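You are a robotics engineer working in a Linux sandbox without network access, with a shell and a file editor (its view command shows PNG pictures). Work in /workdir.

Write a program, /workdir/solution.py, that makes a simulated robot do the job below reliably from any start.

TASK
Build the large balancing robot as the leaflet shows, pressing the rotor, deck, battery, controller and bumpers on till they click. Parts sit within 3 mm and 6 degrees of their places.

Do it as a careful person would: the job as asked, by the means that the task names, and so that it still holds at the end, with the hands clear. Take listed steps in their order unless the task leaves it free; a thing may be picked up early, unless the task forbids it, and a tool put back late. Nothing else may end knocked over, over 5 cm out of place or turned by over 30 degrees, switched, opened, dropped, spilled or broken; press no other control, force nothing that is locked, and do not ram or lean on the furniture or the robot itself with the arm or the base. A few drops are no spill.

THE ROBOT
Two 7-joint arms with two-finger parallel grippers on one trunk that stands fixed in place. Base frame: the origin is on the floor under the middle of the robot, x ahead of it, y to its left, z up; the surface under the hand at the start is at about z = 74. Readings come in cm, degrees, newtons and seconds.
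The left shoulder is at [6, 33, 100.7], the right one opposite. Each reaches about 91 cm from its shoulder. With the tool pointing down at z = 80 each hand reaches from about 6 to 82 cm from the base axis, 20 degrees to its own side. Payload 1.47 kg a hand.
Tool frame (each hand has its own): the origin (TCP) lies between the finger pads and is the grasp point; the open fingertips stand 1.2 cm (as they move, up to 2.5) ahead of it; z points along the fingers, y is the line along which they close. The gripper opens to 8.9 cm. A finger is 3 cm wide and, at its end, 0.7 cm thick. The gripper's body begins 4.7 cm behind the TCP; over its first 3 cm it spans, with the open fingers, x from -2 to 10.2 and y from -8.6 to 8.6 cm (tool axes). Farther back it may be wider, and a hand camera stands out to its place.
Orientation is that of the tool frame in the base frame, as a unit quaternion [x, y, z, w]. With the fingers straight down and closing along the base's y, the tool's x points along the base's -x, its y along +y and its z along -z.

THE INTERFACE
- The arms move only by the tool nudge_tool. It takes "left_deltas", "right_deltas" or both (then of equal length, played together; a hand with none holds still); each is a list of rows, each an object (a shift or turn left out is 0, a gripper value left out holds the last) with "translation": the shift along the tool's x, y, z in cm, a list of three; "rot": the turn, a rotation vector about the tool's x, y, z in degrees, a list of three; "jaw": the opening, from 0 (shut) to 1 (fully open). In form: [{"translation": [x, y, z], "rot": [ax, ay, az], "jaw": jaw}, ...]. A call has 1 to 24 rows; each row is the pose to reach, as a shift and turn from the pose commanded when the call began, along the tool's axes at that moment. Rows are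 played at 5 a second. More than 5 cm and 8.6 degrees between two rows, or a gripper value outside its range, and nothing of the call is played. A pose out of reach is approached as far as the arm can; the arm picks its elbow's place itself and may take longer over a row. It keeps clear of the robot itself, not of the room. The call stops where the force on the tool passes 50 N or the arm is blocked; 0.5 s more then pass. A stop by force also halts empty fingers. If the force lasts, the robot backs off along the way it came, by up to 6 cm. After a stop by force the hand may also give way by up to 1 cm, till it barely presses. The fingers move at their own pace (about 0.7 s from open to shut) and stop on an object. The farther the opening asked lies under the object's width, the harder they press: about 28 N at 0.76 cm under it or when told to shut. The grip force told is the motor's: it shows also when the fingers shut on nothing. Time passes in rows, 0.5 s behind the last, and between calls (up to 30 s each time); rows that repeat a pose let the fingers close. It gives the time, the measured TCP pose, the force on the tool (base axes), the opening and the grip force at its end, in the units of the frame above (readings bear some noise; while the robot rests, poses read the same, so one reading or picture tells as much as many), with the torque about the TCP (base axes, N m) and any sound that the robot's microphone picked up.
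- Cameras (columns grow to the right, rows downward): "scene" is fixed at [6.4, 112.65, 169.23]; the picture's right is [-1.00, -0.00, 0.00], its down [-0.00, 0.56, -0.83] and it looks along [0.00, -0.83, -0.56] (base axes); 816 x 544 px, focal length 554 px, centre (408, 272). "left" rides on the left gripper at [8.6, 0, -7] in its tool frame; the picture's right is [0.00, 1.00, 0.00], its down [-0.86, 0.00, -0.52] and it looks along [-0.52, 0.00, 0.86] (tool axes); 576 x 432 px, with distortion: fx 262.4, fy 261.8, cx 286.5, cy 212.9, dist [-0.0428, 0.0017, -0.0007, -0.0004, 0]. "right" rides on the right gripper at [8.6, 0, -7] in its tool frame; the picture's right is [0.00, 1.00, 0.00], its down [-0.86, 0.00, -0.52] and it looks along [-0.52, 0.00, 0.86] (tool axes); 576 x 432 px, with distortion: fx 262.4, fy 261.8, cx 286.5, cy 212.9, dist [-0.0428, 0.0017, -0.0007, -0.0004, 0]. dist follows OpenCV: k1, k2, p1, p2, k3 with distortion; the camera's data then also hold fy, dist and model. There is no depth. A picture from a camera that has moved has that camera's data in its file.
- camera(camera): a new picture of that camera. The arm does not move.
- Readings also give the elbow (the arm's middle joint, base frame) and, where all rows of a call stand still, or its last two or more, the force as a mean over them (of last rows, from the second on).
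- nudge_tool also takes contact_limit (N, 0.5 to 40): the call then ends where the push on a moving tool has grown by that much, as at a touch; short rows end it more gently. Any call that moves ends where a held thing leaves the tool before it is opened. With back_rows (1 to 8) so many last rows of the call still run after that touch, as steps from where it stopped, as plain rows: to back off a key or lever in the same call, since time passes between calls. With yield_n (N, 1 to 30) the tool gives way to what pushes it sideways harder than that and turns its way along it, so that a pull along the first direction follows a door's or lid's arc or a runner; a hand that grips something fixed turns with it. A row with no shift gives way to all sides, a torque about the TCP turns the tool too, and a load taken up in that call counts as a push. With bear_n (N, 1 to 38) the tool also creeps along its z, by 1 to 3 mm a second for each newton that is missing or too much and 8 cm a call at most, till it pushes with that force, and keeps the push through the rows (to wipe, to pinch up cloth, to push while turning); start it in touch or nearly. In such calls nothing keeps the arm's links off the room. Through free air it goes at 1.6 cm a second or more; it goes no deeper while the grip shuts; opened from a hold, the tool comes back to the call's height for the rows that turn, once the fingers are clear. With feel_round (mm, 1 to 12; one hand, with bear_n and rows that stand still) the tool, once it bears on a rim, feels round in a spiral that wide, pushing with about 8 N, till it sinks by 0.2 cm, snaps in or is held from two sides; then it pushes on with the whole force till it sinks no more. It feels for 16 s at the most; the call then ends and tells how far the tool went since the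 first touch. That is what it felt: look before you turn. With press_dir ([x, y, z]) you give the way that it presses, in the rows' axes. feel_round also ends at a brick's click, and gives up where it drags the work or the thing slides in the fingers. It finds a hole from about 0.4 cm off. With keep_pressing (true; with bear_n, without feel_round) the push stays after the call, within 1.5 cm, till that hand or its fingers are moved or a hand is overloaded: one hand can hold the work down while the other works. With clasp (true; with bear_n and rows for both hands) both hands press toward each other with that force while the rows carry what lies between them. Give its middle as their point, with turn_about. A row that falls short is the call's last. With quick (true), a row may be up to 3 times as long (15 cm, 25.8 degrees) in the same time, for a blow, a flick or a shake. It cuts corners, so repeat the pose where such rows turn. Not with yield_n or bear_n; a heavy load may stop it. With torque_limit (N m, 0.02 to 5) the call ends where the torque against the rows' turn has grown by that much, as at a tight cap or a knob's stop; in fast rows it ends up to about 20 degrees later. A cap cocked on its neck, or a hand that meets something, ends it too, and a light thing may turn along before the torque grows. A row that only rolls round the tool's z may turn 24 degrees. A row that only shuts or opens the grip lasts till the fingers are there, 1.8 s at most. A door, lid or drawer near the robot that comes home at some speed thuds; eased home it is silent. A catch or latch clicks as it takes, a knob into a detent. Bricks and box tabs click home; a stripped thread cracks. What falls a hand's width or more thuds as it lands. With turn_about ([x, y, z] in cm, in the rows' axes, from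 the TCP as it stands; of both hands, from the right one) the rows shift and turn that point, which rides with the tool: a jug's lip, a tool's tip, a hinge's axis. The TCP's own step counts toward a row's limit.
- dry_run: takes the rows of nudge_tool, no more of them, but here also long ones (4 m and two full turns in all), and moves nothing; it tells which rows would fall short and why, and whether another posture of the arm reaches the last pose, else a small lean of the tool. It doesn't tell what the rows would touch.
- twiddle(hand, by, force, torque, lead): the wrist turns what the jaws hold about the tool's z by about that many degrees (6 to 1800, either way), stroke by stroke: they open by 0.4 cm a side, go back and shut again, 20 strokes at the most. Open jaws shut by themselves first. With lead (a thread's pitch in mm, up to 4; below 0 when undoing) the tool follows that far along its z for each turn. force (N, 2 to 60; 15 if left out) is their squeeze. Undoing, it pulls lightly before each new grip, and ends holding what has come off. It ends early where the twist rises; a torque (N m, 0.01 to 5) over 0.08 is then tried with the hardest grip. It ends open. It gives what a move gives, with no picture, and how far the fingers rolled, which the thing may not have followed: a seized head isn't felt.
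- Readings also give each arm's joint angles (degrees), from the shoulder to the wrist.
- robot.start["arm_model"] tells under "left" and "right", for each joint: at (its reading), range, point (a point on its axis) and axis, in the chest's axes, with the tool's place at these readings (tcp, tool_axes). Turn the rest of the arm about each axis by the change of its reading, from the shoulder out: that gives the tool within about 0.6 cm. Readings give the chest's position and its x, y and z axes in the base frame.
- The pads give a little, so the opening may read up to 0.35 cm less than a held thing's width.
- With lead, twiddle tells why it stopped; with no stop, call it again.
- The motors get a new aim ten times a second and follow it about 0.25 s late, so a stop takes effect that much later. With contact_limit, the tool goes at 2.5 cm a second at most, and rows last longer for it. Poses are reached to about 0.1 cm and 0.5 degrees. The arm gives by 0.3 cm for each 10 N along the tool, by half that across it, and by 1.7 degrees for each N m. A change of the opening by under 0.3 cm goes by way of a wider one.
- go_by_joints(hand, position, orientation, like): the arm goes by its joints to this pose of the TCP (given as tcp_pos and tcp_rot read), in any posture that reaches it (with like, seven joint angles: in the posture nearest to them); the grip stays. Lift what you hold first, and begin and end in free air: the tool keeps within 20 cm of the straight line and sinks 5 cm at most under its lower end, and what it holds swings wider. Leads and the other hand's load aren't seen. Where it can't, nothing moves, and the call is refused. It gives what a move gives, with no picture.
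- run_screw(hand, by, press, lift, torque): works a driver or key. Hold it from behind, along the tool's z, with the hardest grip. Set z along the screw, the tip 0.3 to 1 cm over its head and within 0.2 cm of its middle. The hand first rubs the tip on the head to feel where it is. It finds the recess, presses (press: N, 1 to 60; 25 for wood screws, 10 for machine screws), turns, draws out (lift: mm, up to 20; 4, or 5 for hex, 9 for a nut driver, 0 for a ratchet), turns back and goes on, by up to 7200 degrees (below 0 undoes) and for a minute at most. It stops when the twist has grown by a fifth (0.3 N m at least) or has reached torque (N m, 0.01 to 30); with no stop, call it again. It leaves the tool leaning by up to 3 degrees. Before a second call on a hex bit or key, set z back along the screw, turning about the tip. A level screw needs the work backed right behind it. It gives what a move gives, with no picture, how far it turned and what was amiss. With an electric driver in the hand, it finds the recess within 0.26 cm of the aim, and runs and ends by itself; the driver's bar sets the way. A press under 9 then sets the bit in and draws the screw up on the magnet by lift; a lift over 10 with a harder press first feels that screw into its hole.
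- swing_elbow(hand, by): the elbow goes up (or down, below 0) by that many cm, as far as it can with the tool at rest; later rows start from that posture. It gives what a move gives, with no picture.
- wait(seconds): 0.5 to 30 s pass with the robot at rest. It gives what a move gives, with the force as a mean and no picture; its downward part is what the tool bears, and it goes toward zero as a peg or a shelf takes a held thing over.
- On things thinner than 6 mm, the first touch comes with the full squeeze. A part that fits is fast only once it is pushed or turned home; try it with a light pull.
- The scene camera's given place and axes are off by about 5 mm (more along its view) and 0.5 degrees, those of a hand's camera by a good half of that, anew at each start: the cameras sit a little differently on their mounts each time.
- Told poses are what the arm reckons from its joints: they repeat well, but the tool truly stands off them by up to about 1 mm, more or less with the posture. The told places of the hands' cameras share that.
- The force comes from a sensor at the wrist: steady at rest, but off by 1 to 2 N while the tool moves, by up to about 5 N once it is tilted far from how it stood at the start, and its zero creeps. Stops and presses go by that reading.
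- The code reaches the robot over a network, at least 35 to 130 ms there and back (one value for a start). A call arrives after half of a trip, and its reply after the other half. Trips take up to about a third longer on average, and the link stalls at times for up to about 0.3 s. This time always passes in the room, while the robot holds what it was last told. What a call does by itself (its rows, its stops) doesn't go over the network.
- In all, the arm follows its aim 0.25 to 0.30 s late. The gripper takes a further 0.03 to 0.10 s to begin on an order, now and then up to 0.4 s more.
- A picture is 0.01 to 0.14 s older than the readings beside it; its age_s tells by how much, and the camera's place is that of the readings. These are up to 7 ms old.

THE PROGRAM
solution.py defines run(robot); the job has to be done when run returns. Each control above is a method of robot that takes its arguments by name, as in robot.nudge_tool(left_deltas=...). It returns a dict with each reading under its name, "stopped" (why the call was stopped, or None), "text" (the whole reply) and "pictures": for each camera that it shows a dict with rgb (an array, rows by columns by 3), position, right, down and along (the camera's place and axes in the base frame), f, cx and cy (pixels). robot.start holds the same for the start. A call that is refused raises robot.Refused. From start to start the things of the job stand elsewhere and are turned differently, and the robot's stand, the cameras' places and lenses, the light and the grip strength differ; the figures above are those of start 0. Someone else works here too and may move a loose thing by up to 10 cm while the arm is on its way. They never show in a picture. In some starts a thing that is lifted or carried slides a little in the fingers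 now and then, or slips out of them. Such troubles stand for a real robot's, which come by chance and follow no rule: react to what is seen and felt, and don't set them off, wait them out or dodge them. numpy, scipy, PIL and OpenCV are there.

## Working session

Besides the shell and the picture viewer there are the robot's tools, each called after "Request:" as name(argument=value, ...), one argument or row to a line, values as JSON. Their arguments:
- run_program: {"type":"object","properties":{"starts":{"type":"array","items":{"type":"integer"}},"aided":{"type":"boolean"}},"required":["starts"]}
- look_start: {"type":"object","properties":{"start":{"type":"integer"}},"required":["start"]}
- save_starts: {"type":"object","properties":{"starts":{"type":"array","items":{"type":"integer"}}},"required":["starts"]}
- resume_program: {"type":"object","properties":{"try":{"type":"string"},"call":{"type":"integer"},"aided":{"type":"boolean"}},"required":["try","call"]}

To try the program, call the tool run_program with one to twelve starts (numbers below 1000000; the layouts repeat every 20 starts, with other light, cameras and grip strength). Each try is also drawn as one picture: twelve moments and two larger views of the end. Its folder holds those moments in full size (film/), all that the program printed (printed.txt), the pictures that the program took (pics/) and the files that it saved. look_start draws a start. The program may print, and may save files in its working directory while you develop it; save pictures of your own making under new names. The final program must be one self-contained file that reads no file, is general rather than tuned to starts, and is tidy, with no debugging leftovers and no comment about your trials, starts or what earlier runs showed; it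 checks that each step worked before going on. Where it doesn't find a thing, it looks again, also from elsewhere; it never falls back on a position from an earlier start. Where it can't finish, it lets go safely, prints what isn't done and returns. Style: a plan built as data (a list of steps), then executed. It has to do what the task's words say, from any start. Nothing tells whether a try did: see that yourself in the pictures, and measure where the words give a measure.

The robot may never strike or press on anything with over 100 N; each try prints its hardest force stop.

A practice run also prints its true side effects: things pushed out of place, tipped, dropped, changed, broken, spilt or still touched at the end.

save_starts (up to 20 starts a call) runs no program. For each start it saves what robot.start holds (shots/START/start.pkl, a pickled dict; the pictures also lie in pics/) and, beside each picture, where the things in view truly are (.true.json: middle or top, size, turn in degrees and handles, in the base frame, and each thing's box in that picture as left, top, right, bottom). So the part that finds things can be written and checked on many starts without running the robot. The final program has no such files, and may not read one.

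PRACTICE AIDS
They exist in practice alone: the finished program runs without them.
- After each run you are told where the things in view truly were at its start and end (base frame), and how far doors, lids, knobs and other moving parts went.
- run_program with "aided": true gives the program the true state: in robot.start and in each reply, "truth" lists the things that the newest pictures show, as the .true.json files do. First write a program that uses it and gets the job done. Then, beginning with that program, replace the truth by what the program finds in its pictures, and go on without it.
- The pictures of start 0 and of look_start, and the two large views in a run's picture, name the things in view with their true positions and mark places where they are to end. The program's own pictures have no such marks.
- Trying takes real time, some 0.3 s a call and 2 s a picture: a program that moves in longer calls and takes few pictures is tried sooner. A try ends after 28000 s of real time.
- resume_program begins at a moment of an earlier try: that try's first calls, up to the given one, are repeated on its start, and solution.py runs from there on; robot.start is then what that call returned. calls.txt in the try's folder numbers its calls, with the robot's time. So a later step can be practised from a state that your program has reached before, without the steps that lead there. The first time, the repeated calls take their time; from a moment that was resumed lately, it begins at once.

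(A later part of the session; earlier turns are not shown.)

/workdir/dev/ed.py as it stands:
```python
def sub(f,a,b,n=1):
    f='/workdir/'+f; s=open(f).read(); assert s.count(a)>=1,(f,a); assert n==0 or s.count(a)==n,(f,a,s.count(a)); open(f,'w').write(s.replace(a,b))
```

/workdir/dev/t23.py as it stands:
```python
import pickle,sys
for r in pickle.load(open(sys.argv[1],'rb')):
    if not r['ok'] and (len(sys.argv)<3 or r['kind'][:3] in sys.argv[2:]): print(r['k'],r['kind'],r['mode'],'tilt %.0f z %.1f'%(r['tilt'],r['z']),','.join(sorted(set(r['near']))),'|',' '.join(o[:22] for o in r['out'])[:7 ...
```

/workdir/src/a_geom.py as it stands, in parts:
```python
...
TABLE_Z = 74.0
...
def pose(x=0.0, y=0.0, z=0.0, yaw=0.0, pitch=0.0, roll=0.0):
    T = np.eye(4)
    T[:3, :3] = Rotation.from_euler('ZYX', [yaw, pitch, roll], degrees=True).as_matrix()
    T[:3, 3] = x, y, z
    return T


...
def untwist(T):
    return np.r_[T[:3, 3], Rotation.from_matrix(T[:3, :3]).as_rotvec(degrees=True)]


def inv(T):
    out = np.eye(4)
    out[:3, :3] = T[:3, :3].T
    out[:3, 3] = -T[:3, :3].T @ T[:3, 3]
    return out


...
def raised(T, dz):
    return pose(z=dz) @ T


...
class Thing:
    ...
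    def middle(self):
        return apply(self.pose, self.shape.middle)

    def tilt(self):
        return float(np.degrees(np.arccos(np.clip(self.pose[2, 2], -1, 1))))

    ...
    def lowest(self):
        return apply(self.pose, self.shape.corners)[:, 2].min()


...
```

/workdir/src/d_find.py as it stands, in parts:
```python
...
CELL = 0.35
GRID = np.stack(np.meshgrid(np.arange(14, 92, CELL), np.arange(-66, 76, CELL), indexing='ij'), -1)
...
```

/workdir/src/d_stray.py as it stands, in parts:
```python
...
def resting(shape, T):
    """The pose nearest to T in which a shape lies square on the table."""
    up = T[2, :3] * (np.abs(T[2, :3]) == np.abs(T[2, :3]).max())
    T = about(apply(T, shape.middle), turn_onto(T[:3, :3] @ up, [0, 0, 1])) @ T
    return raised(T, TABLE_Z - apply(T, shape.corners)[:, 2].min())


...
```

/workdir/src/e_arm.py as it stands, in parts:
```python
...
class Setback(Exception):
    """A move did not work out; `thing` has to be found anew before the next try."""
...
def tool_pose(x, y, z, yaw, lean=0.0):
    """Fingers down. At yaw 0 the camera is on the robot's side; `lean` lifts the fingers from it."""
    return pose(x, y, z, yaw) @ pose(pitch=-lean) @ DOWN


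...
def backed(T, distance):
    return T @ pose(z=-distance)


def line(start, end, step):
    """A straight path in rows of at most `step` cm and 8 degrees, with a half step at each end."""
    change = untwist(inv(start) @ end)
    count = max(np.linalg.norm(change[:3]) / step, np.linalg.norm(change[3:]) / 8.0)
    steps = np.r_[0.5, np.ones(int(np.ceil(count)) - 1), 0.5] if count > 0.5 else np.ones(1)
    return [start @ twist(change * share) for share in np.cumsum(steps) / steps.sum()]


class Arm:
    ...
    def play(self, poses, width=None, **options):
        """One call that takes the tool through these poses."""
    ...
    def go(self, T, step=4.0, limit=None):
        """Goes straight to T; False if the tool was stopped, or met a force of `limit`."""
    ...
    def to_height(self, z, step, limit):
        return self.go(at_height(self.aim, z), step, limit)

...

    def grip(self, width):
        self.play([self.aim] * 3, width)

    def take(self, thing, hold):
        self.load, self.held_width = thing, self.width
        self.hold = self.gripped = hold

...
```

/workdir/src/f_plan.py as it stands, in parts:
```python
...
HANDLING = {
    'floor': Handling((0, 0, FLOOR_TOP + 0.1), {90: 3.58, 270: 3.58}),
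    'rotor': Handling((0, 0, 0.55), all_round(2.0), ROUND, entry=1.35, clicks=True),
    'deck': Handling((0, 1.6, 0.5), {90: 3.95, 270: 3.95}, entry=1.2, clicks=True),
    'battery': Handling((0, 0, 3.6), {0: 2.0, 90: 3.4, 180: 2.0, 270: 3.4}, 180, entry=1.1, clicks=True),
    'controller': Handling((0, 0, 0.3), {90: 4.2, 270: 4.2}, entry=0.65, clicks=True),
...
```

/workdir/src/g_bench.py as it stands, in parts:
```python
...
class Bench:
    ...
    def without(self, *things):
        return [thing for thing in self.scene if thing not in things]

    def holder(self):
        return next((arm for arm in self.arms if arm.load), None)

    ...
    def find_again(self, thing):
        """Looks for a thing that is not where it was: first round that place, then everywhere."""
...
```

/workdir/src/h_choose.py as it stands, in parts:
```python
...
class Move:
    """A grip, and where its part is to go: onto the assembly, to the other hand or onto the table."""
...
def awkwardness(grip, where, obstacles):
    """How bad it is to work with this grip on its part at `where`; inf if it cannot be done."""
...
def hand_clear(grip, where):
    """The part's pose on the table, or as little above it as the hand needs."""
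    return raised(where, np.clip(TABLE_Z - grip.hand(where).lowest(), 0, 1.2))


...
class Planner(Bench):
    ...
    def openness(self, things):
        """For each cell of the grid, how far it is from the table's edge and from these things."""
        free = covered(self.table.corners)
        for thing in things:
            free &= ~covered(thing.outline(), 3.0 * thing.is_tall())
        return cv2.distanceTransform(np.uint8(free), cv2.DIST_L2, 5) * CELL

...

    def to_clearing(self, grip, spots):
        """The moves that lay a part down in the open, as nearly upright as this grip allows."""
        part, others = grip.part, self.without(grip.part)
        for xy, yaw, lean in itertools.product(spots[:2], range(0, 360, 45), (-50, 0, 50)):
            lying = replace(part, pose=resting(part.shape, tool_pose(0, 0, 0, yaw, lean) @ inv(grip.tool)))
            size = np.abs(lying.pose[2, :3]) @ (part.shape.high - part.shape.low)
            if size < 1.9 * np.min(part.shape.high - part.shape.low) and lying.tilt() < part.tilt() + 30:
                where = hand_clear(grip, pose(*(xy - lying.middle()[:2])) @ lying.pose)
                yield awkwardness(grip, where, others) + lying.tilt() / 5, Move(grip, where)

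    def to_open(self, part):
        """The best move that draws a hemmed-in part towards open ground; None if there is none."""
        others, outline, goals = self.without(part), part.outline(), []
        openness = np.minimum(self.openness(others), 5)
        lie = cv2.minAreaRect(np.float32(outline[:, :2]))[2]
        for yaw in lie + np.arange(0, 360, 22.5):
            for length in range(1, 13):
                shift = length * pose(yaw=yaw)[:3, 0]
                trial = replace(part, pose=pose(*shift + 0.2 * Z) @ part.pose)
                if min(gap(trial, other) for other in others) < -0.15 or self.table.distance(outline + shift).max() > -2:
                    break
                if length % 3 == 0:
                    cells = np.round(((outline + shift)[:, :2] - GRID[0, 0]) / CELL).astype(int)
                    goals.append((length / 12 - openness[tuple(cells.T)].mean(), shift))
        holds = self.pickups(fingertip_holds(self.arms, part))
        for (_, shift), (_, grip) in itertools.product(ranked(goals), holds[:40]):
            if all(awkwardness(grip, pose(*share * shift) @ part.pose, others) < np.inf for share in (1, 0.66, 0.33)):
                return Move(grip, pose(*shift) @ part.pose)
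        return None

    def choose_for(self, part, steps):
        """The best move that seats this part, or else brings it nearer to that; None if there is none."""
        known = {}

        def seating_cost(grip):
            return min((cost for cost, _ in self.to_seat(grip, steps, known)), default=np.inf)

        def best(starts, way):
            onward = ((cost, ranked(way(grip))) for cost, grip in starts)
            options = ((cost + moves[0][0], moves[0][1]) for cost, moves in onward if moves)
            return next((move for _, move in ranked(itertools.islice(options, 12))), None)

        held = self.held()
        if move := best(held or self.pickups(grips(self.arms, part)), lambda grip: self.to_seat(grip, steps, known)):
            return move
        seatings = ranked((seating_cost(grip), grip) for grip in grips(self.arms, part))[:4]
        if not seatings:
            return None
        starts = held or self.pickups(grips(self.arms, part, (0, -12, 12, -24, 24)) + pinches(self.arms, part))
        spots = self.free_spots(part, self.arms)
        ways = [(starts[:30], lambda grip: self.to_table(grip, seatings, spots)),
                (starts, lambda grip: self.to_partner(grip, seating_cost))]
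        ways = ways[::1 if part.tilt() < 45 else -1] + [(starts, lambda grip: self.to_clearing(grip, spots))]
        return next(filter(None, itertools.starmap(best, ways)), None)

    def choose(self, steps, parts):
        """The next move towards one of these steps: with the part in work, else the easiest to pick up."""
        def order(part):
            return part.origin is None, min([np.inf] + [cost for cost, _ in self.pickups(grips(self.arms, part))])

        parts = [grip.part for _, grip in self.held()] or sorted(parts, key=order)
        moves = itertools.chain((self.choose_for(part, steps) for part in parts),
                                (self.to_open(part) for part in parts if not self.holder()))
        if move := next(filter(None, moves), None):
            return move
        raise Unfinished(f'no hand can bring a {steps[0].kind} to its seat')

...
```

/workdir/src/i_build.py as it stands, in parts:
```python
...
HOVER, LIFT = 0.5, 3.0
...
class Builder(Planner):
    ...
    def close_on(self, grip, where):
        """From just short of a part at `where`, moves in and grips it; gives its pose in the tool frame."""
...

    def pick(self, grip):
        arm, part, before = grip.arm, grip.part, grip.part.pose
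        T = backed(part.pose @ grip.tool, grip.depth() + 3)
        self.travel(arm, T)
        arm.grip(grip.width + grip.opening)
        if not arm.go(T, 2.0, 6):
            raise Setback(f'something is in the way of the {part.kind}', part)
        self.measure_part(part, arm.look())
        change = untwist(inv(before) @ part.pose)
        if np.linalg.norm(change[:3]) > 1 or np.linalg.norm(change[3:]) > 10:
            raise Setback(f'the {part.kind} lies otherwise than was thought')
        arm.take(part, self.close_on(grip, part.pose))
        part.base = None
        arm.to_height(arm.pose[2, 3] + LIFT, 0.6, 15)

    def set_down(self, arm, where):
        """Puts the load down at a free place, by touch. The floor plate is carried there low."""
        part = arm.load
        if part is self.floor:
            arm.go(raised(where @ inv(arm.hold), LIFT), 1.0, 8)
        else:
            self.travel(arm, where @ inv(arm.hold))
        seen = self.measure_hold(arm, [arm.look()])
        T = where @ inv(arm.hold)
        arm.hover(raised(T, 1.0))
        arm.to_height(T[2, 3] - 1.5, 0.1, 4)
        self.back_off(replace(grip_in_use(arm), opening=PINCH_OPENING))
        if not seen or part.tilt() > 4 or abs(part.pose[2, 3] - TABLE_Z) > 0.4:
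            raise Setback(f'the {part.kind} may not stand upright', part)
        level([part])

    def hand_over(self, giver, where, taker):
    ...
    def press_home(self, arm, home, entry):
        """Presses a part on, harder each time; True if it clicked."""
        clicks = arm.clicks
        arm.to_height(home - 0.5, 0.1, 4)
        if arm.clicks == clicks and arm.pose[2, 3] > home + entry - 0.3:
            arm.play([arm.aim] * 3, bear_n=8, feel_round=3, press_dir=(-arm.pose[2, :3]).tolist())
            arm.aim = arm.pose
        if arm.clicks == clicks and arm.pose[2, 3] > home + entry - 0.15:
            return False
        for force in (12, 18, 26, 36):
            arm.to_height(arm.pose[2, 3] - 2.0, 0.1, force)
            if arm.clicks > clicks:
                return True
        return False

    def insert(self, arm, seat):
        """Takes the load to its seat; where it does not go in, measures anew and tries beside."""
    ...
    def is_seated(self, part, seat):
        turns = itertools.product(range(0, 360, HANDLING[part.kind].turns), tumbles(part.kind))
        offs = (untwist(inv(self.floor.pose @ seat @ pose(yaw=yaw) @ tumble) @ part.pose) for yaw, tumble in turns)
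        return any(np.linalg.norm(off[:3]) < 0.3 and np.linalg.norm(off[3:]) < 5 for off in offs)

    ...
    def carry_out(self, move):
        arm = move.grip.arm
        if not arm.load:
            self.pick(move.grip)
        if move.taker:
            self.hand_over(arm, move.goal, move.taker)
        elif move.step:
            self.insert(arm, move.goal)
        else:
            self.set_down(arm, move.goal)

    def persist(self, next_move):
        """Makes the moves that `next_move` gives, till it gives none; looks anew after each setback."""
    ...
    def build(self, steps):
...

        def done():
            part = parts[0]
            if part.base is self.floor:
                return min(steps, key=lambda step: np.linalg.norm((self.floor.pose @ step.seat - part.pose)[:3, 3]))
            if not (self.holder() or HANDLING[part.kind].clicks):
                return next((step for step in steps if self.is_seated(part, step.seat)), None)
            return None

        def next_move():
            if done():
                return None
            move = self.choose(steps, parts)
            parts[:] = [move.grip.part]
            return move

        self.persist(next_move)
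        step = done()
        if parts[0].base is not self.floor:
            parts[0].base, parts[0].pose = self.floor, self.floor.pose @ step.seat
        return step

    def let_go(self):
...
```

```bash
cd /workdir; cat mkdev.sh mkinj.sh; ls dev runs
```

```text
#!/bin/bash
cd /workdir; cat src/[a-z]_*.py dev/trace.py dev/${1:-x4}.py > solution.py; python -c "import ast;ast.parse(open('solution.py').read())"
#!/bin/bash
cd /workdir; (cat src/[a-z]_*.py dev/trace.py dev/x4.py dev/inject.py; echo "L,C='lift','carry'"; echo "SCEN=$1") > solution.py; python -c "import ast;ast.parse(open('solution.py').read())"
dev:
base.pkl
camlib.py
crop.py
d0.log
d1.log
data.py
dr.py
drops.py
drops0.pkl
drops1.pkl
dv.py
e1.py
ed.py
hv.py
hv2.py
inject.py
mock.py
mont.py
ortho.py
pfit.py
res0.pkl
res1.pkl
res2.pkl
res3.pkl
show.py
sl.py
t1.py
t10.py
t11.py
t12.py
t13.py
t14.py
t15.py
t16.py
t17.py
t18.py
t19.py
t2.py
t20.py
t21.py
t22.py
t23.py
t24.py
t25.py
t3.py
t4.py
t5.py
t6.py
t7.py
t8.py
t9.py
tr.py
trace.py
x1.py
x2.py
x3.py
x4.py
x5.py
x6.py
xlib.py

runs:
002_start1
003_start0
004_start0
005_start0
006_start0
007_start0
007_start1
007_start13
007_start16
007_start3
007_start6
007_start9
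008_start0
009_start0
010_start0
011_start0
012_start0
013_start0
014_start12
014_start13
014_start3
014_start8
015_start0
015_start5
015_start8
016_start0
016_start2
016_start6
017_start0
017_start13
017_start3
018_start0
019_start0
019_start2
019_start6
```

```bash
cd /workdir/dev && cat trace.py x4.py inject.py; cat t22.py t25.py
```

```text
# ================= dev tracing
import time, pickle
T0=time.time()
np.set_printoptions(precision=2,suppress=True,linewidth=200)
def pp(T):
    e=Rotation.from_matrix(T[:3,:3]).as_euler('ZYX',degrees=True)
    return '(%.2f %.2f %.2f | %.2f %.2f %.2f)'%(*T[:3,3],*e)
LOGF=open('trace.txt','w')
def log(*a):
    print(*a,file=LOGF,flush=True)
def extra(reply):
    return ['CONTACT '+l[11:17] if 'as much as was asked' in l else l[:200] for l in reply['text'].split('\n') if l and not l.startswith(('left_','right_','chest','time_s','left joints','right joints'))]
VIEWS=[]; NCALL=[0]; TRUTH=[]; LAST=[None]
KIND={'cube floor plate':'floor','slotted post':'post','plain face':'plain face','blue drive face':'drive face','cube top plate':'top','brass rotor':'rotor','orange deck':'deck','black battery':'battery','green controller':'controller','round bumper':'bumper'}
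class Spy:
    def __init__(s,rb): s.rb=rb; s.start=rb.start; s.Refused=rb.Refused
    def __getattr__(s,k): return getattr(s.rb,k)
    def call(s,name,k):
        try: r=getattr(s.rb,name)(**k)
        except s.rb.Refused as e:
            NCALL[0]+=1; log('  #%d REFUSED'%NCALL[0],name,str(k)[:200],e); raise
        NCALL[0]+=1; LAST[0]=r
        if r.get('truth'): TRUTH.append((NCALL[0],r['truth']))
        return r
    def camera(s,**k):
        r=s.call('camera',k); x=[l for l in r['text'].split('\n') if 'heard' in l]; log('  #%d %s look'%(NCALL[0],k['camera'][0]),*x); return r
    def go_by_joints(s,**k):
        r=s.call('go_by_joints',k); h=k['hand']
        log('  #%d %s t=%.0f joints ->'%(NCALL[0],h[0],r['time_s']),r[h+'_tcp_pos'],np.round(r[h+'_joint angles']).astype(int),'Fz',r[h+'_ft_force'][2],'w',r[h+'_width'],*extra(r)); return r
    def nudge_tool(s,**k):
        r=s.call('nudge_tool',k); h='left' if 'left_deltas' in k else 'right'; rows=k.pop(h+'_deltas')
        log('  #%d %s t=%.0f n=%d %s%s%s ->'%(NCALL[0],h[0],r['time_s'],len(rows),np.array(rows[-1]['translation']),' jaw %.1f'%(rows[-1]['jaw']*8.88) if 'jaw' in rows[-1] else '',' '+str(k).replace('contact_limit','lim') if k else ''),r[h+'_tcp_pos'],'F',r[h+'_ft_force'],'w',r[h+'_width'],*extra(r)); return r
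_look=Arm.look
def look(self):
    v=_look(self); v.n=NCALL[0]
    VIEWS.append((NCALL[0],self.name,self.pose.copy(),self.width,self.mount.copy()))
    return v
Arm.look=look
FITS=[]; HOLDS=[]; QUIET=[False]
_fit=fit
def fit(things,views,scene,sigma,reaches=(8,4,2,2),frame=None):
    before=things[0].pose.copy()
    s=_fit(things,views,scene,sigma,reaches,frame)
    if len(views)<=2 or QUIET[0]:
        if not QUIET[0]: log('     fit %s x%d v%d share %.2f %s moved %s'%(things[0].kind,len(things),len(views),s,pp(things[0].pose),untwist(inv(before)@things[0].pose)))
        FITS.append(([v.n for v in views],[(t.kind,t.pose.copy()) for t in things],[(t.kind,t.pose.copy()) for t in scene if t not in things and t.kind!='hand'],s))
    return s
_best=best_fit
def best_fit(things,changes,views,*a):
    s,P=_best(things,changes,views,*a)
    if len(views)>2: log('  found',things[0].kind,'share %.2f'%s,pp(P[0]),'scores',np.array([c[0] for c in changes]))
    return s,P
def dump(b):
    pickle.dump(VIEWS,open('views.pkl','wb')); pickle.dump(FITS,open('fits.pkl','wb')); pickle.dump(TRUTH,open('truth.pkl','wb')); pickle.dump(HOLDS,open('holds.pkl','wb'))
def snapshot(b,name):
    pickle.dump(dict(scene=[(t.kind,t.pose,b.scene.index(t.base) if t.base else None) for t in b.scene],table=b.table.corners,mounts=[a.mount for a in b.arms]),open(name,'wb'))

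_co=Builder.carry_out
def carry_out(self,m):
    g=m.grip
    log('== MOVE',g.part.kind,g.arm.name,'from',pp(g.part.pose),'grip',pp(g.tool),'w',g.width,'seat' if m.step else 'pass' if m.taker else 'spot',pp(m.goal),'real %.0f'%(time.time()-T0))
    try: _co(self,m)
    except Exception as e:
        log('!! ',type(e).__name__,e); raise
    finally:
        dump(self); snapshot(self,'scene_%04d.pkl'%NCALL[0])
Builder.carry_out=carry_out
_mh=Builder.measure_hold
def measure_hold(self,arm,views):
    QUIET[0]=True; g0=arm.gripped; t0=time.time(); n0=len(FITS)
    HOLDS.append(dict(views=[(v.n,v.pose.copy()) for v in views],kind=arm.load.kind,gripped=g0,hold=arm.hold,width=arm.held_width,scene=[(t.kind,t.pose.copy()) for t in self.without(arm.load)],partner=(arm.partner.pose.copy(),arm.partner.width),own=(arm.pose.copy(),arm.width)))
    r=_mh(self,arm,views); QUIET[0]=False
    sh=[f[3] for f in FITS[n0:]]; del FITS[n0+1:]
    FITS[n0]=(FITS[n0][0],[(arm.load.kind,views[0].tool@arm.hold)],FITS[n0][2],sh[0])
    log('     hold',r,'%.1fs'%(time.time()-t0),'shares',np.array([sh[0],max(sh)]),'SLID' if arm.gripped is not g0 else '','vs gripped',untwist(arm.hold@inv(g0)),'foot',arm.hold[:3,3]-g0[:3,3])
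    return r
Builder.measure_hold=measure_hold
_loc=locate
def locate(thing,guesses,views,others):
    QUIET[0]=True; n0=len(FITS); T,s=_loc(thing,guesses,views,others); QUIET[0]=False; del FITS[n0:]
    FITS.append(([v.n for v in views],[(thing.kind,T)],[(t.kind,t.pose.copy()) for t in others],s))
    log('  LOCATE',thing.kind,'share %.2f'%s,pp(T),'middle',apply(T,thing.shape.middle),'views',[v.n for v in views]); return T,s
_run=run
_init=Builder.__init__
B=[None]
def init(self,robot): _init(self,robot); B[0]=self
Builder.__init__=init
_sv=Builder.survey
def survey(self):
    _sv(self)
    for a in self.arms: log('mount',a.name,untwist(a.mount))
    snapshot(self,'scene.pkl'); log('real %.0f'%(time.time()-T0))
Builder.survey=survey
def run(robot):
    try: _run(Spy(robot))
    finally:
        dump(B[0]); log('END real %.0f'%(time.time()-T0), 'floor',pp(B[0].floor.pose) if B[0].floor else None)

# ================= dev fault injection
LAYOUTS={0:[43.6,-15.4,100.5],1:[45.5,-8.7,100.8],2:[43.9,-14.6,99.6],3:[40.9,-21.7,108.5],4:[45.0,-10.9,100.9],5:[44.3,-13.6,102.7],6:[46.2,-2.0,107.6],7:[44.9,-11.4,101.7],8:[43.6,-15.5,102.2],9:[43.4,-16.0,99.2],10:[38.4,-7.5,109.1],11:[41.7,-20.0,104.5],12:[43.1,-16.9,105.8],13:[44.3,-23.8,99.4],14:[44.1,-14.0,106.3],15:[49.0,-10.7,102.5],16:[38.4,-7.7,107.4],17:[42.4,-18.7,104.2],18:[46.0,-4.8,102.0],19:[46.3,0.6,99.0]}
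ARMED=[None]
def drop(b,arm):
    log('** DROP',arm.load.kind,'from',pp(arm.load.pose))
    k={arm.name+'_deltas':[{'translation':[0,0,0],'jaw':min(1,(arm.width+0.7)/8.88)}]*4}; arm.robot.nudge_tool(**k)
    k={arm.name+'_deltas':[{'translation':[0,0,0],'jaw':0}]*3}; arm.note(arm.robot.nudge_tool(**k),arm.aim)
_carry=Builder.carry
def carry(self,arm,T):
    if arm.load and ARMED[0]:
        (mode,val),ARMED[0]=ARMED[0],None
        if mode=='lift': arm.go(raised(arm.pose,val))
        else:
            M=T.copy(); M[:2,3]=arm.way(T)[int(29*val)]
            if not arm.reaches(at_height(M,self.passing_height(arm,M))): M[:3,:3]=arm.pose[:3,:3]
            _carry(self,arm,M)
        drop(self,arm)
    _carry(self,arm,T)
Builder.carry=carry
def true_of(kind,point):
    L=[x for n,LL in TRUTH[-8:] for x in LL if KIND.get(x['name'])==kind]
    if L:
        x=min(L,key=lambda x:np.linalg.norm(x['centre']-point)); return 'TRUE %s tilt %s yaw %s off %.2f'%(x['centre'],x['tilt'],x['yaw'],np.linalg.norm(x['centre']-point))
_fa=Builder.find_again
def find_again(self,thing):
    try: _fa(self,thing)
    finally: log('  REFOUND',thing.kind,pp(thing.pose),thing.middle(),'tilt %.0f'%thing.tilt(),true_of(thing.kind,thing.middle()),'real %.0f'%(time.time()-T0)); dump(self); snapshot(self,'found_%04d.pkl'%NCALL[0])
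Builder.find_again=find_again
def _run(robot):
    import traceback
    s=min(LAYOUTS,key=lambda s:np.linalg.norm(np.subtract(LAYOUTS[s],robot.start['right_tcp_pos']))); log('layout',s)
    b=Builder(robot); steps=list(PLAN); b.survey(); b.persist(b.make_room)
    for kind,fault in SCEN[s]:
        ARMED[0]=fault; log('==== STEP',kind,fault)
        try: steps.remove(b.build([q for q in steps if q.kind==kind])); print(kind,fault,'done')
        except Exception as e:
            print(kind,fault,'FAILED',repr(e)); log(traceback.format_exc())
            ARMED[0]=None; b.let_go()
            for t in b.scene:
                if t.kind==kind and t.origin is not None and t.base is None: t.kind='lost '+kind
    b.let_go()
# planner on simulated drops: t22.py stride offset [kinds]  -> res.pkl
from t7 import *
import multiprocessing as mp
D=pickle.load(open('drops0.pkl','rb'))+pickle.load(open('drops1.pkl','rb'))
@functools.cache
def table(s): return bench(s).table
def setup(k):
    c=D[k]; r=R(); r.start=pickle.load(open('/workdir/shots/0/start.pkl','rb')); b=Builder(r); b.table=table(c['s'])
    b.scene=[Thing(q,SHAPES[q],T) for q,T,_ in c['scene']]
    for t,(_,_,i) in zip(b.scene,c['scene']): t.base=None if i is None else b.scene[i]
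    b.floor=next(t for t in b.scene if t.kind=='floor'); part=b.scene[c['i']]; straighten(part); part.origin=c['origin']
    return b,part,[PLAN[j] for j in c['todo'] if PLAN[j].kind==part.kind]
def one(k):
    b,part,steps=setup(k); out=[]; t0=time.time(); tilt=part.tilt(); z=part.lowest()-74
    near=[o.kind for o in b.without(part) if gap(o,part)<1]
    try:
        parts=[part]+[t for t in b.scene if t.kind==part.kind and t.base is not b.floor and t is not part]
        while part.base is not b.floor:
            steps.remove(simulate(b,steps,parts,out)); parts=[t for t in parts if t.base is not b.floor]
        ok=True
    except Unfinished as e: ok=False; out.append('FAIL '+str(e)[:4]+(' held' if b.holder() else ' pickups %d'%len(b.pickups(grips(b.arms,part,(0,-12,12,-24,24))+pinches(b.arms,part)))))
    return dict(k=k,ok=ok,kind=part.kind,mode=D[k]['mode'],tilt=tilt,z=z,near=near,out=out,t=time.time()-t0)
if __name__=='__main__':
    if sys.argv[1]=='failed': ks=[r['k'] for r in pickle.load(open(sys.argv[2],'rb')) if not r['ok']]
    else: ks=range(int(sys.argv[2]),len(D),int(sys.argv[1]))
    ks=[k for k in ks if len(sys.argv)<5 or D[k]['kind'][:3] in sys.argv[4:]]
    with mp.Pool(2) as p: res=p.map(one,ks,1)
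    pickle.dump(res,open(sys.argv[3],'wb'))
    for kind in HANDLING:
        rr=[r for r in res if r['kind']==kind]
        if rr: print(kind,'%d/%d'%(sum(r['ok'] for r in rr),len(rr)),'max %.0fs'%max(r['t'] for r in rr))
from t22 import *
for k in map(int,sys.argv[1:]):
    b,part,steps=setup(k); print(k,pp(part.pose)); spots=b.free_spots(part,b.arms); print(np.round(spots).tolist())
    P=pinches(b.arms,part); print(len(P))
    for g in P:
        w=standing(g,spots[0],0)
        if lean_of(w@g.tool)<62 and abs((part.pose@g.tool)[2,1])<0.1:
            T=part.pose@g.tool
            print('  %.1f'%awkwardness(g,part.pose,b.without(part)),g.arm.name,'lean now %.0f upright %.0f'%(lean_of(T),lean_of(w@g.tool)),'lift %.2f low %.2f'%(w[2,3]-74,g.hand(w).lowest()-74),'now low %.2f stretch %.0f roll %.0f'%(g.hand(part.pose).lowest()-74,g.arm.stretch(T),g.arm.roll(T)))
```

```bash
cd /workdir/dev && cat mock.py t7.py t21.py; diff <(cat ../src_old_1900/[a-z]_*.py) <(cat ../src/[a-z]_*.py) | grep -c '^[<>]'
```

```text
# smoke test: a kinematic mock robot with no physics; pictures are blank and fits are stubbed
from t7 import *
class Mock:
    class Refused(Exception): pass
    def __init__(s,start): s.start=start; s.T={h:Arm(s,h).pose for h in('left','right')}; s.w={'left':8.88,'right':8.88}; s.n=0
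    def reply(s,stopped=None,text=''):
        s.n+=1; r=dict(stopped=stopped,text=text)
        for h,T in s.T.items(): r[h+'_tcp_pos']=T[:3,3].tolist(); r[h+'_tcp_rot']=Rotation.from_matrix(T[:3,:3]).as_quat().tolist(); r[h+'_width']=s.w[h]
        return r
    def camera(s,camera):
        C=s.T[camera]@CAMERA_MOUNT; p=dict(s.start['pictures'][camera]); p.update(right=C[:3,0],down=C[:3,1],along=C[:3,2]); return dict(pictures={camera:p})
    def go_by_joints(s,hand,position,orientation,like):
        T=np.eye(4); T[:3,:3]=Rotation.from_quat(orientation).as_matrix(); T[:3,3]=position; s.T[hand]=T; return s.reply()
    def nudge_tool(s,left_deltas=None,right_deltas=None,**k):
        h='left' if left_deltas else 'right'; rows=left_deltas or right_deltas; assert len(rows)<=24; r=rows[-1]
        s.T[h]=s.T[h]@twist(np.r_[r['translation'],r['rot']])
        if 'jaw' in r: s.w[h]=r['jaw']*8.88 or s.expect
        a=s.b.arms[h=='left']
        if a.load and s.seat is not None and 'contact_limit' in k:
            d=(s.b.floor.pose@s.seat)[2,3]-(s.T[h]@a.hold)[2,3]
            if d>0: s.T[h]=raised(s.T[h],d); return s.reply('contact','heard: snap')
        if a.load and 'contact_limit' in k:
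            d=74-replace(a.load,pose=s.T[h]@a.hold).lowest()
            if d>0: s.T[h]=raised(s.T[h],d); return s.reply('contact')
        return s.reply()
import dv
G=Builder.pick.__globals__
G['fit']=lambda *a,**k:0.95
for st in map(int,sys.argv[1:]):
    b0=bench(st); m=Mock(b0.arms[0].robot.start); b=Builder(m); b.scene,b.table,b.floor=b0.scene,b0.table,b0.floor; m.b=b; m.seat=None
    co=Builder.close_on; ins=Builder.insert
    def close_on(grip,where): m.expect=grip.width; return co(b,grip,where)
    def insert(arm,seat): m.seat=seat; ins(b,arm,seat); m.seat=None
    b.close_on=close_on; b.insert=insert
    if st==5:
        t=[t for t in b.scene if t.kind=='battery'][0]; t.pose=resting(t.shape,t.pose@pose(roll=90))
    b.persist(b.make_room); steps=list(PLAN)
    while steps: steps.remove(b.build([q for q in steps if q.kind==steps[0].kind]))
    b.let_go(); print(st,'calls',m.n)
# offline planner test on the layouts
from data import *
class R: pass
def bench(s):
    r=R(); r.start=pickle.load(open(f'/workdir/shots/{s}/start.pkl','rb')); b=Builder(r)
    f=sorted(glob.glob(f'/workdir/runs/*_start{s}/scene.pkl'))
    if f:
        d=pickle.load(open(f[-1],'rb')); b.scene=[Thing(k,SHAPES[k],T) for k,T,_ in d['scene']]; b.table=footprint(GRID[d['table']] if d['table'].dtype==bool else d['table'])
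        for t,(_,_,i) in zip(b.scene,d['scene']): t.base=None if i is None else b.scene[i]
    else:
        b.scene=truth_things(s); x0=min(t.pose[0,3] for t in b.scene)-4
        b.table=footprint(GRID[(GRID[...,0]>x0)&(np.abs(GRID[...,1]-5)<58)])
        for t in b.scene:
            if t.kind=='post': t.base=[q for q in b.scene if q.kind=='post rack'][0]
            if t.kind.endswith('face'): t.base=[q for q in b.scene if q.kind=='face rack'][0]
    b.floor=[t for t in b.scene if t.kind=='floor'][0]
    return b
def simulate(b,steps,parts,out):
    for k in range(7):
        m=b.choose(steps,parts); g=m.grip; t=g.part; t.origin=t.pose; held=b.holder()
        pl='' if held else '%.0f'%lean_of(t.pose@g.tool)
        if m.taker:
            out.append('PASS[%s %s lean%s w%.1f meet %.0f/%.0f room %.2f]'%(t.kind[:3],g.arm.name[0],pl,g.width,lean_of(m.goal@g.tool),lean_of(m.goal@m.taker.tool),gap(g.hand(m.goal),m.taker.hand(m.goal))))
            g.arm.load=None; a=m.taker.arm; a.pose=m.goal@m.taker.tool; a.width=m.taker.width
            a.take(t,max((inv(m.taker.tool)@u for u in tumbles(t.kind)),key=lambda T:-T[2,2])); t.pose=a.pose@a.hold; continue
        g.arm.load=None
        if not m.step:
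            if not g.width: out.append('DRAG[%s %.0f]'%(pl,np.linalg.norm((m.goal-t.pose)[:3,3]))); t.pose=m.goal; t.pose=resting(t.shape,t.pose) if min(gap(replace(t,pose=resting(t.shape,t.pose)),o) for o in b.without(t))>0 else t.pose; continue
            if m.goal[2,2]<0.99: out.append('LAY[%s %.0f]'%(pl,replace(t,pose=m.goal).tilt())); t.pose=resting(t.shape,m.goal); t.base=None; straighten(t); continue
            out.append('RELAY[%s %s lean%s/%.0f %s->%s]'%(t.kind[:3],g.arm.name[0],pl,lean_of(m.goal@g.tool),t.pose[:2,3].round(),(m.goal[:3,3]-[0,0,74]).round(1))); t.pose=m.goal; t.base=None; level([t]); continue
        c=(0 if held else awkwardness(g,t.pose,b.without(t)))+awkwardness(g,b.floor.pose@m.goal,b.without(t))
        txt='%s:%s%.0f'%(t.kind[:2],g.arm.name[0],c)+(' lean'+pl if pl not in('','0') else '')
        if HANDLING[t.kind].edge_on:
            tg=raised(b.floor.pose@m.goal,12.6); g.arm.hold=inv(g.tool); txt+="w%d"%len(b.watching_poses(g.arm,tg@g.tool))
        out.append(txt); t.pose=b.floor.pose@m.goal; t.base=b.floor; return m.step
    raise Unfinished('loop')
if __name__=='__main__':
  for s in map(int,sys.argv[1:]):
    b=bench(s); out=[]; t0=time.time()
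    try:
        while m:=b.make_room():
            t=m.grip.part; out.append('SHIFT[%s %s %s->%s]'%(t.kind,m.grip.arm.name[0],t.pose[:2,3].round(),m.goal[:2,3].round())); t.pose=m.goal
        steps=list(PLAN)
        while steps:
            parts=[t for t in b.scene if t.kind==steps[0].kind and t.base is not b.floor]
            if not parts: steps.pop(0); continue
            steps.remove(simulate(b,[q for q in steps if q.kind==steps[0].kind],parts,out))
    except Unfinished as e: out.append('FAIL '+str(e))
    print(s,'%.0fs'%(time.time()-t0),' '.join(out),flush=True)
# planner on a saved scene: t21.py file kind x y
from t7 import *
def scene_bench(f,s=0):
    b=bench(s); d=pickle.load(open(f,'rb')); b.scene=[Thing(k,SHAPES[k.replace('lost ','')],T) for k,T,_ in d['scene']]; b.table=footprint(d['table'])
    for t,(_,_,i) in zip(b.scene,d['scene']): t.base=None if i is None else b.scene[i]
    b.floor=b.scene[0]; return b
if __name__=='__main__':
    b=scene_bench(sys.argv[1]); kind=sys.argv[2]; xy=np.array(sys.argv[3:5],float)
    t=min((t for t in b.scene if t.kind==kind),key=lambda t:np.linalg.norm(t.middle()[:2]-xy))
    print(pp(t.pose),[(o.kind,round(gap(o,t),2)) for o in b.without(t) if gap(o,t)<4])
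    G=grips(b.arms,t,(0,-12,12,-24,24)); P=pinches(b.arms,t); print(len(G),len(P),len(b.pickups(G)),len(b.pickups(P)))
    rows=[]
    for g in G+P:
        h=g.hand(t.pose); o=min(b.without(t),key=lambda o:gap(h,o)); rows.append((gap(h,o),o.kind,g.arm.name,g.arm.reaches(t.pose@g.tool),pp(g.tool),lean_of(t.pose@g.tool),h.lowest()-74))
    for r in sorted(rows,key=lambda r:-r[0])[:int(sys.argv[5])]: print('%.2f %s %s %s %s lean %.0f low %.2f'%r)
114
```

```bash
cd /workdir && cat > /tmp/e.py <<'EOF'
import sys; sys.path.insert(0,'dev')
from ed import sub
H='src/h_choose.py'; B='src/i_build.py'
sub(H,'''    def to_clearing(self, grip, spots):
        """The moves that lay a part down in the open, as nearly upright as this grip allows."""
        part, others = grip.part, self.without(grip.part)
        for xy, yaw, lean in itertools.product(spots[:2], range(0, 360, 45), (-50, 0, 50)):
            lying = replace(part, pose=resting(part.shape, tool_pose(0, 0, 0, yaw, lean) @ inv(grip.tool)))
            size = np.abs(lying.pose[2, :3]) @ (part.shape.high - part.shape.low)
            if size < 1.9 * np.min(part.shape.high - part.shape.low) and lying.tilt() < part.tilt() + 30:
                where = hand_clear(grip, pose(*(xy - lying.middle()[:2])) @ lying.pose)
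                yield awkwardness(grip, where, others) + lying.tilt() / 5, Move(grip, where)
''','''    def to_clearing(self, grip, spots, most_tilt):
        """The moves that leave a part in the open, where it sinks onto a broad side with at most this tilt."""
        part, others, size = grip.part, self.without(grip.part), grip.part.shape.high - grip.part.shape.low
        for lean in range(-60, 61, 15):
            held = replace(part, pose=tool_pose(0, 0, 0, 0, lean) @ inv(grip.tool))
            lying = replace(part, pose=resting(part.shape, held.pose))
            sinks = np.linalg.norm(untwist(inv(held.pose) @ lying.pose)[3:])
            if np.abs(lying.pose[2, :3]) @ size < 1.9 * size.min() and lying.tilt() < most_tilt and sinks < 35:
                centred = pose(*-held.middle()[:2], TABLE_Z - held.lowest()) @ held.pose
                for xy, yaw in itertools.product(spots[:2], range(0, 360, 45)):
                    where = hand_clear(grip, pose(*xy, 0, yaw) @ centred)
                    yield awkwardness(grip, where, others) + (lying.tilt() + 2 * sinks) / 5, Move(grip, where)
''')
sub(H,'''        openness = np.minimum(self.openness(others), 5)
        lie =''','''        openness = np.minimum(self.openness(others), 5)

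        def room(shift):
            return openness[tuple(np.round(((outline + shift)[:, :2] - GRID[0, 0]) / CELL).astype(int).T)].mean()

        lie =''')
sub(H,'''                if length % 3 == 0:
                    cells = np.round(((outline + shift)[:, :2] - GRID[0, 0]) / CELL).astype(int)
                    goals.append((length / 12 - openness[tuple(cells.T)].mean(), shift))
''','''                if length % 3 == 0 and room(shift) > room(0) + 0.15:
                    goals.append((length / 12 - room(shift), shift))
''')
sub(H,'''        ways = ways[::1 if part.tilt() < 45 else -1] + [(starts, lambda grip: self.to_clearing(grip, spots))]
''','''        ways = ways[::1 if part.tilt() < 45 else -1] + [
            (starts, functools.partial(self.to_clearing, spots=spots, most_tilt=part.tilt() + more)) for more in (-30, 30)]
''')
sub(H,'''        parts = [grip.part for _, grip in self.held()] or sorted(parts, key=order)
        moves = itertools.chain((self.choose_for(part, steps) for part in parts),
                                (self.to_open(part) for part in parts if not self.holder()))
        if move := next(filter(None, moves), None):
            return move
''','''        for part in [grip.part for _, grip in self.held()] or sorted(parts, key=order):
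            if move := self.choose_for(part, steps) or not (self.holder() or part.base) and self.to_open(part):
                return move
''')
sub(B,'''    def pick(self, grip):
        arm, part, before''','''    def approach(self, grip):
        """Brings the hand up to a part, and checks that it lies as was thought."""
        arm, part, before''')
sub(B,'''            raise Setback(f'the {part.kind} lies otherwise than was thought')
        arm.take(part, self.close_on(grip, part.pose))
        part.base = None
        arm.to_height(arm.pose[2, 3] + LIFT, 0.6, 15)
''','''            raise Setback(f'the {part.kind} lies otherwise than was thought')

    def pick(self, grip):
        arm, part = grip.arm, grip.part
        self.approach(grip)
        arm.take(part, self.close_on(grip, part.pose))
        part.base = None
        arm.to_height(arm.pose[2, 3] + LIFT, 0.6, 15)

    def drag(self, grip, where):
        """Sets the shut fingers lightly on a part, draws it along the table and looks where it went."""
        arm, part = grip.arm, grip.part
        shift = pose(*(where - part.pose)[:2, 3])
        self.approach(grip)
        T = part.pose @ grip.tool
        if arm.go(raised(T, 0.6), 1.0, 5) and not arm.to_height(T[2, 3] - 1.0, 0.1, 3):
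            arm.press(line(arm.aim, shift @ arm.aim, 0.6)[:24], 5)
            part.pose = shift @ part.pose
        arm.go(backed(arm.pose, 4), 2.0)
        self.find_again(part)
''')
sub(B,'''            arm.play([arm.aim] * 3, bear_n=8, feel_round=3, press_dir=(-arm.pose[2, :3]).tolist())
            arm.aim = arm.pose
''','''            arm.press([arm.aim] * 3, 8, feel_round=3)
''')
sub('src/e_arm.py','''    def grip(self, width):
''','''    def press(self, poses, force, **options):
        """Goes through these poses while bearing straight down with this force."""
        self.play(poses, bear_n=force, press_dir=(-self.pose[2, :3]).tolist(), **options)
        self.aim = self.pose

    def grip(self, width):
''')
sub(B,'''        arm = move.grip.arm
        if not arm.load:
''','''        arm = move.grip.arm
        if not move.grip.width:
            return self.drag(move.grip, move.goal)
        if not arm.load:
''')
sub(B,'''        def done():
            part = parts[0]
            if part.base is self.floor:
                return min(steps, key=lambda step: np.linalg.norm((self.floor.pose @ step.seat - part.pose)[:3, 3]))
            if not (self.holder() or HANDLING[part.kind].clicks):
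                return next((step for step in steps if self.is_seated(part, step.seat)), None)
            return None

        def next_move():
            if done():
                return None
            move = self.choose(steps, parts)
            parts[:] = [move.grip.part]
            return move

        self.persist(next_move)
        step = done()
        if parts[0].base is not self.floor:
            parts[0].base, parts[0].pose = self.floor, self.floor.pose @ step.seat
        return step
''','''        def done():
            by_sight = not (self.holder() or HANDLING[steps[0].kind].clicks)
            return [(part, step) for part, step in itertools.product(parts, steps)
                    if (by_sight or part.base is self.floor) and self.is_seated(part, step.seat)]

        self.persist(lambda: None if done() else self.choose(steps, parts))
        part, step = done()[0]
        part.base, part.pose = self.floor, self.floor.pose @ step.seat
        return step
''')
EOF
python /tmp/e.py && cd dev && time python t22.py failed res2.pkl res4.pkl && python t23.py res4.pkl 2>&1 | cut -c1-230 | head -60
```

```text
rotor 0/1 max 11s
deck 2/4 max 7s
battery 1/1 max 3s
controller 2/3 max 6s
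post 9/34 max 29s
drive face 1/1 max 3s
top 1/2 max 3s
bumper 5/10 max 21s
120 post lift tilt 90 z 0.0 floor,post | po:l1 FAIL no h pickups 0
368 post carry tilt 90 z 1.6 floor,post,post rack | FAIL no h pickups 0
408 post lift tilt 90 z 1.2 drive face,face rack,post rack | po:l1 FAIL no h pickups 0
412 post carry tilt 90 z 0.0 post rack | FAIL no h pickups 0
440 deck carry tilt 49 z 1.6 floor,rotor | FAIL no h pickups 0
452 post carry tilt 90 z 1.6 floor | po:l2 po:l2 FAIL no h pickups 0
492 post lift tilt 90 z 0.0 face rack,post rack | po:l1 po:l1 po:l1 FAIL no h pickups 0
544 post carry tilt 90 z 1.3 floor,post,post rack | po:l2 FAIL no h pickups 0
548 post carry tilt 90 z 1.6 floor,post,post rack,rotor | FAIL no h pickups 0
732 post lift tilt 85 z 0.7 floor,post,post rack | po:l2 po:l2 FAIL no h pickups 0
808 bumper carry tilt 133 z -0.0 drive face,floor | bu:l15 FAIL no h pickups 0
836 post carry tilt 90 z 0.0 post rack | FAIL no h pickups 0
916 post carry tilt 90 z 0.0 face rack | po:l2 po:l2 po:l2 FAIL no h pickups 0
43 bumper carry tilt 180 z 0.0 drive face,floor | bu:r6 bu:r7 FAIL no h pickups 0
67 post carry tilt 90 z 1.1 face rack,post rack | po:l2 po:l2 FAIL no h pickups 0
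69 post lift tilt 90 z 0.0 face rack | po:l2 FAIL no h pickups 0
113 controller carry tilt 158 z -0.0 top | FAIL no h pickups 0
115 post carry tilt 90 z 0.0 floor,post rack | po:l1 po:l1 po:l1 FAIL no h pickups 0
159 post lift tilt 90 z 1.2 drive face,face rack | po:l2 po:l2 po:l1 FAIL no h pickups 0
165 post lift tilt 90 z 0.0 post rack | po:l1 FAIL no h pickups 0
197 bumper carry tilt 119 z 4.5 battery,deck,drive face | FAIL no h pickups 0
221 post carry tilt 80 z 0.1 floor,leaflet,rotor | FAIL no h pickups 0
299 deck carry tilt 154 z 3.1 floor,rotor | FAIL no h pickups 0
367 post carry tilt 57 z 0.6 controller,deck,floor,post rack | FAIL no h pickups 0
455 post carry tilt 90 z 0.0 floor | po:l2 FAIL no h pickups 0
563 top carry tilt 68 z -0.0 drive face,floor,post | DRAG[20 9] FAIL no h pickups 0
565 bumper carry tilt 73 z 4.9 controller,deck,floor,plain face | bu:r6 bu:r6 bu:l6 FAIL no h pickups 0
593 post carry tilt 90 z 0.0 post rack | po:l1 po:l1 FAIL no h pickups 0
623 bumper carry tilt 53 z 4.8 controller,deck,floor,plain face | bu:r7 FAIL no h pickups 0
645 post lift tilt 90 z 0.0 face rack,post rack | po:l1 FAIL no h pickups 0
695 post carry tilt 90 z 1.4 face rack,floor,post rack | FAIL no h pickups 0
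731 post carry tilt 90 z 0.0 floor,post rack | po:l3 po:l2 po:l2 FAIL no h pickups 0
905 rotor carry tilt 0 z 1.0 floor | FAIL no h pickups 0
919 post carry tilt 90 z 1.4 drive face,face rack,floor,post,post rack | po:l2 po:l2 FAIL no h pickups 0
923 post carry tilt 90 z 1.6 floor,rotor | po:l2 FAIL no h pickups 0
real	3m56.978s
user	7m46.533s
sys	0m0.622s
```

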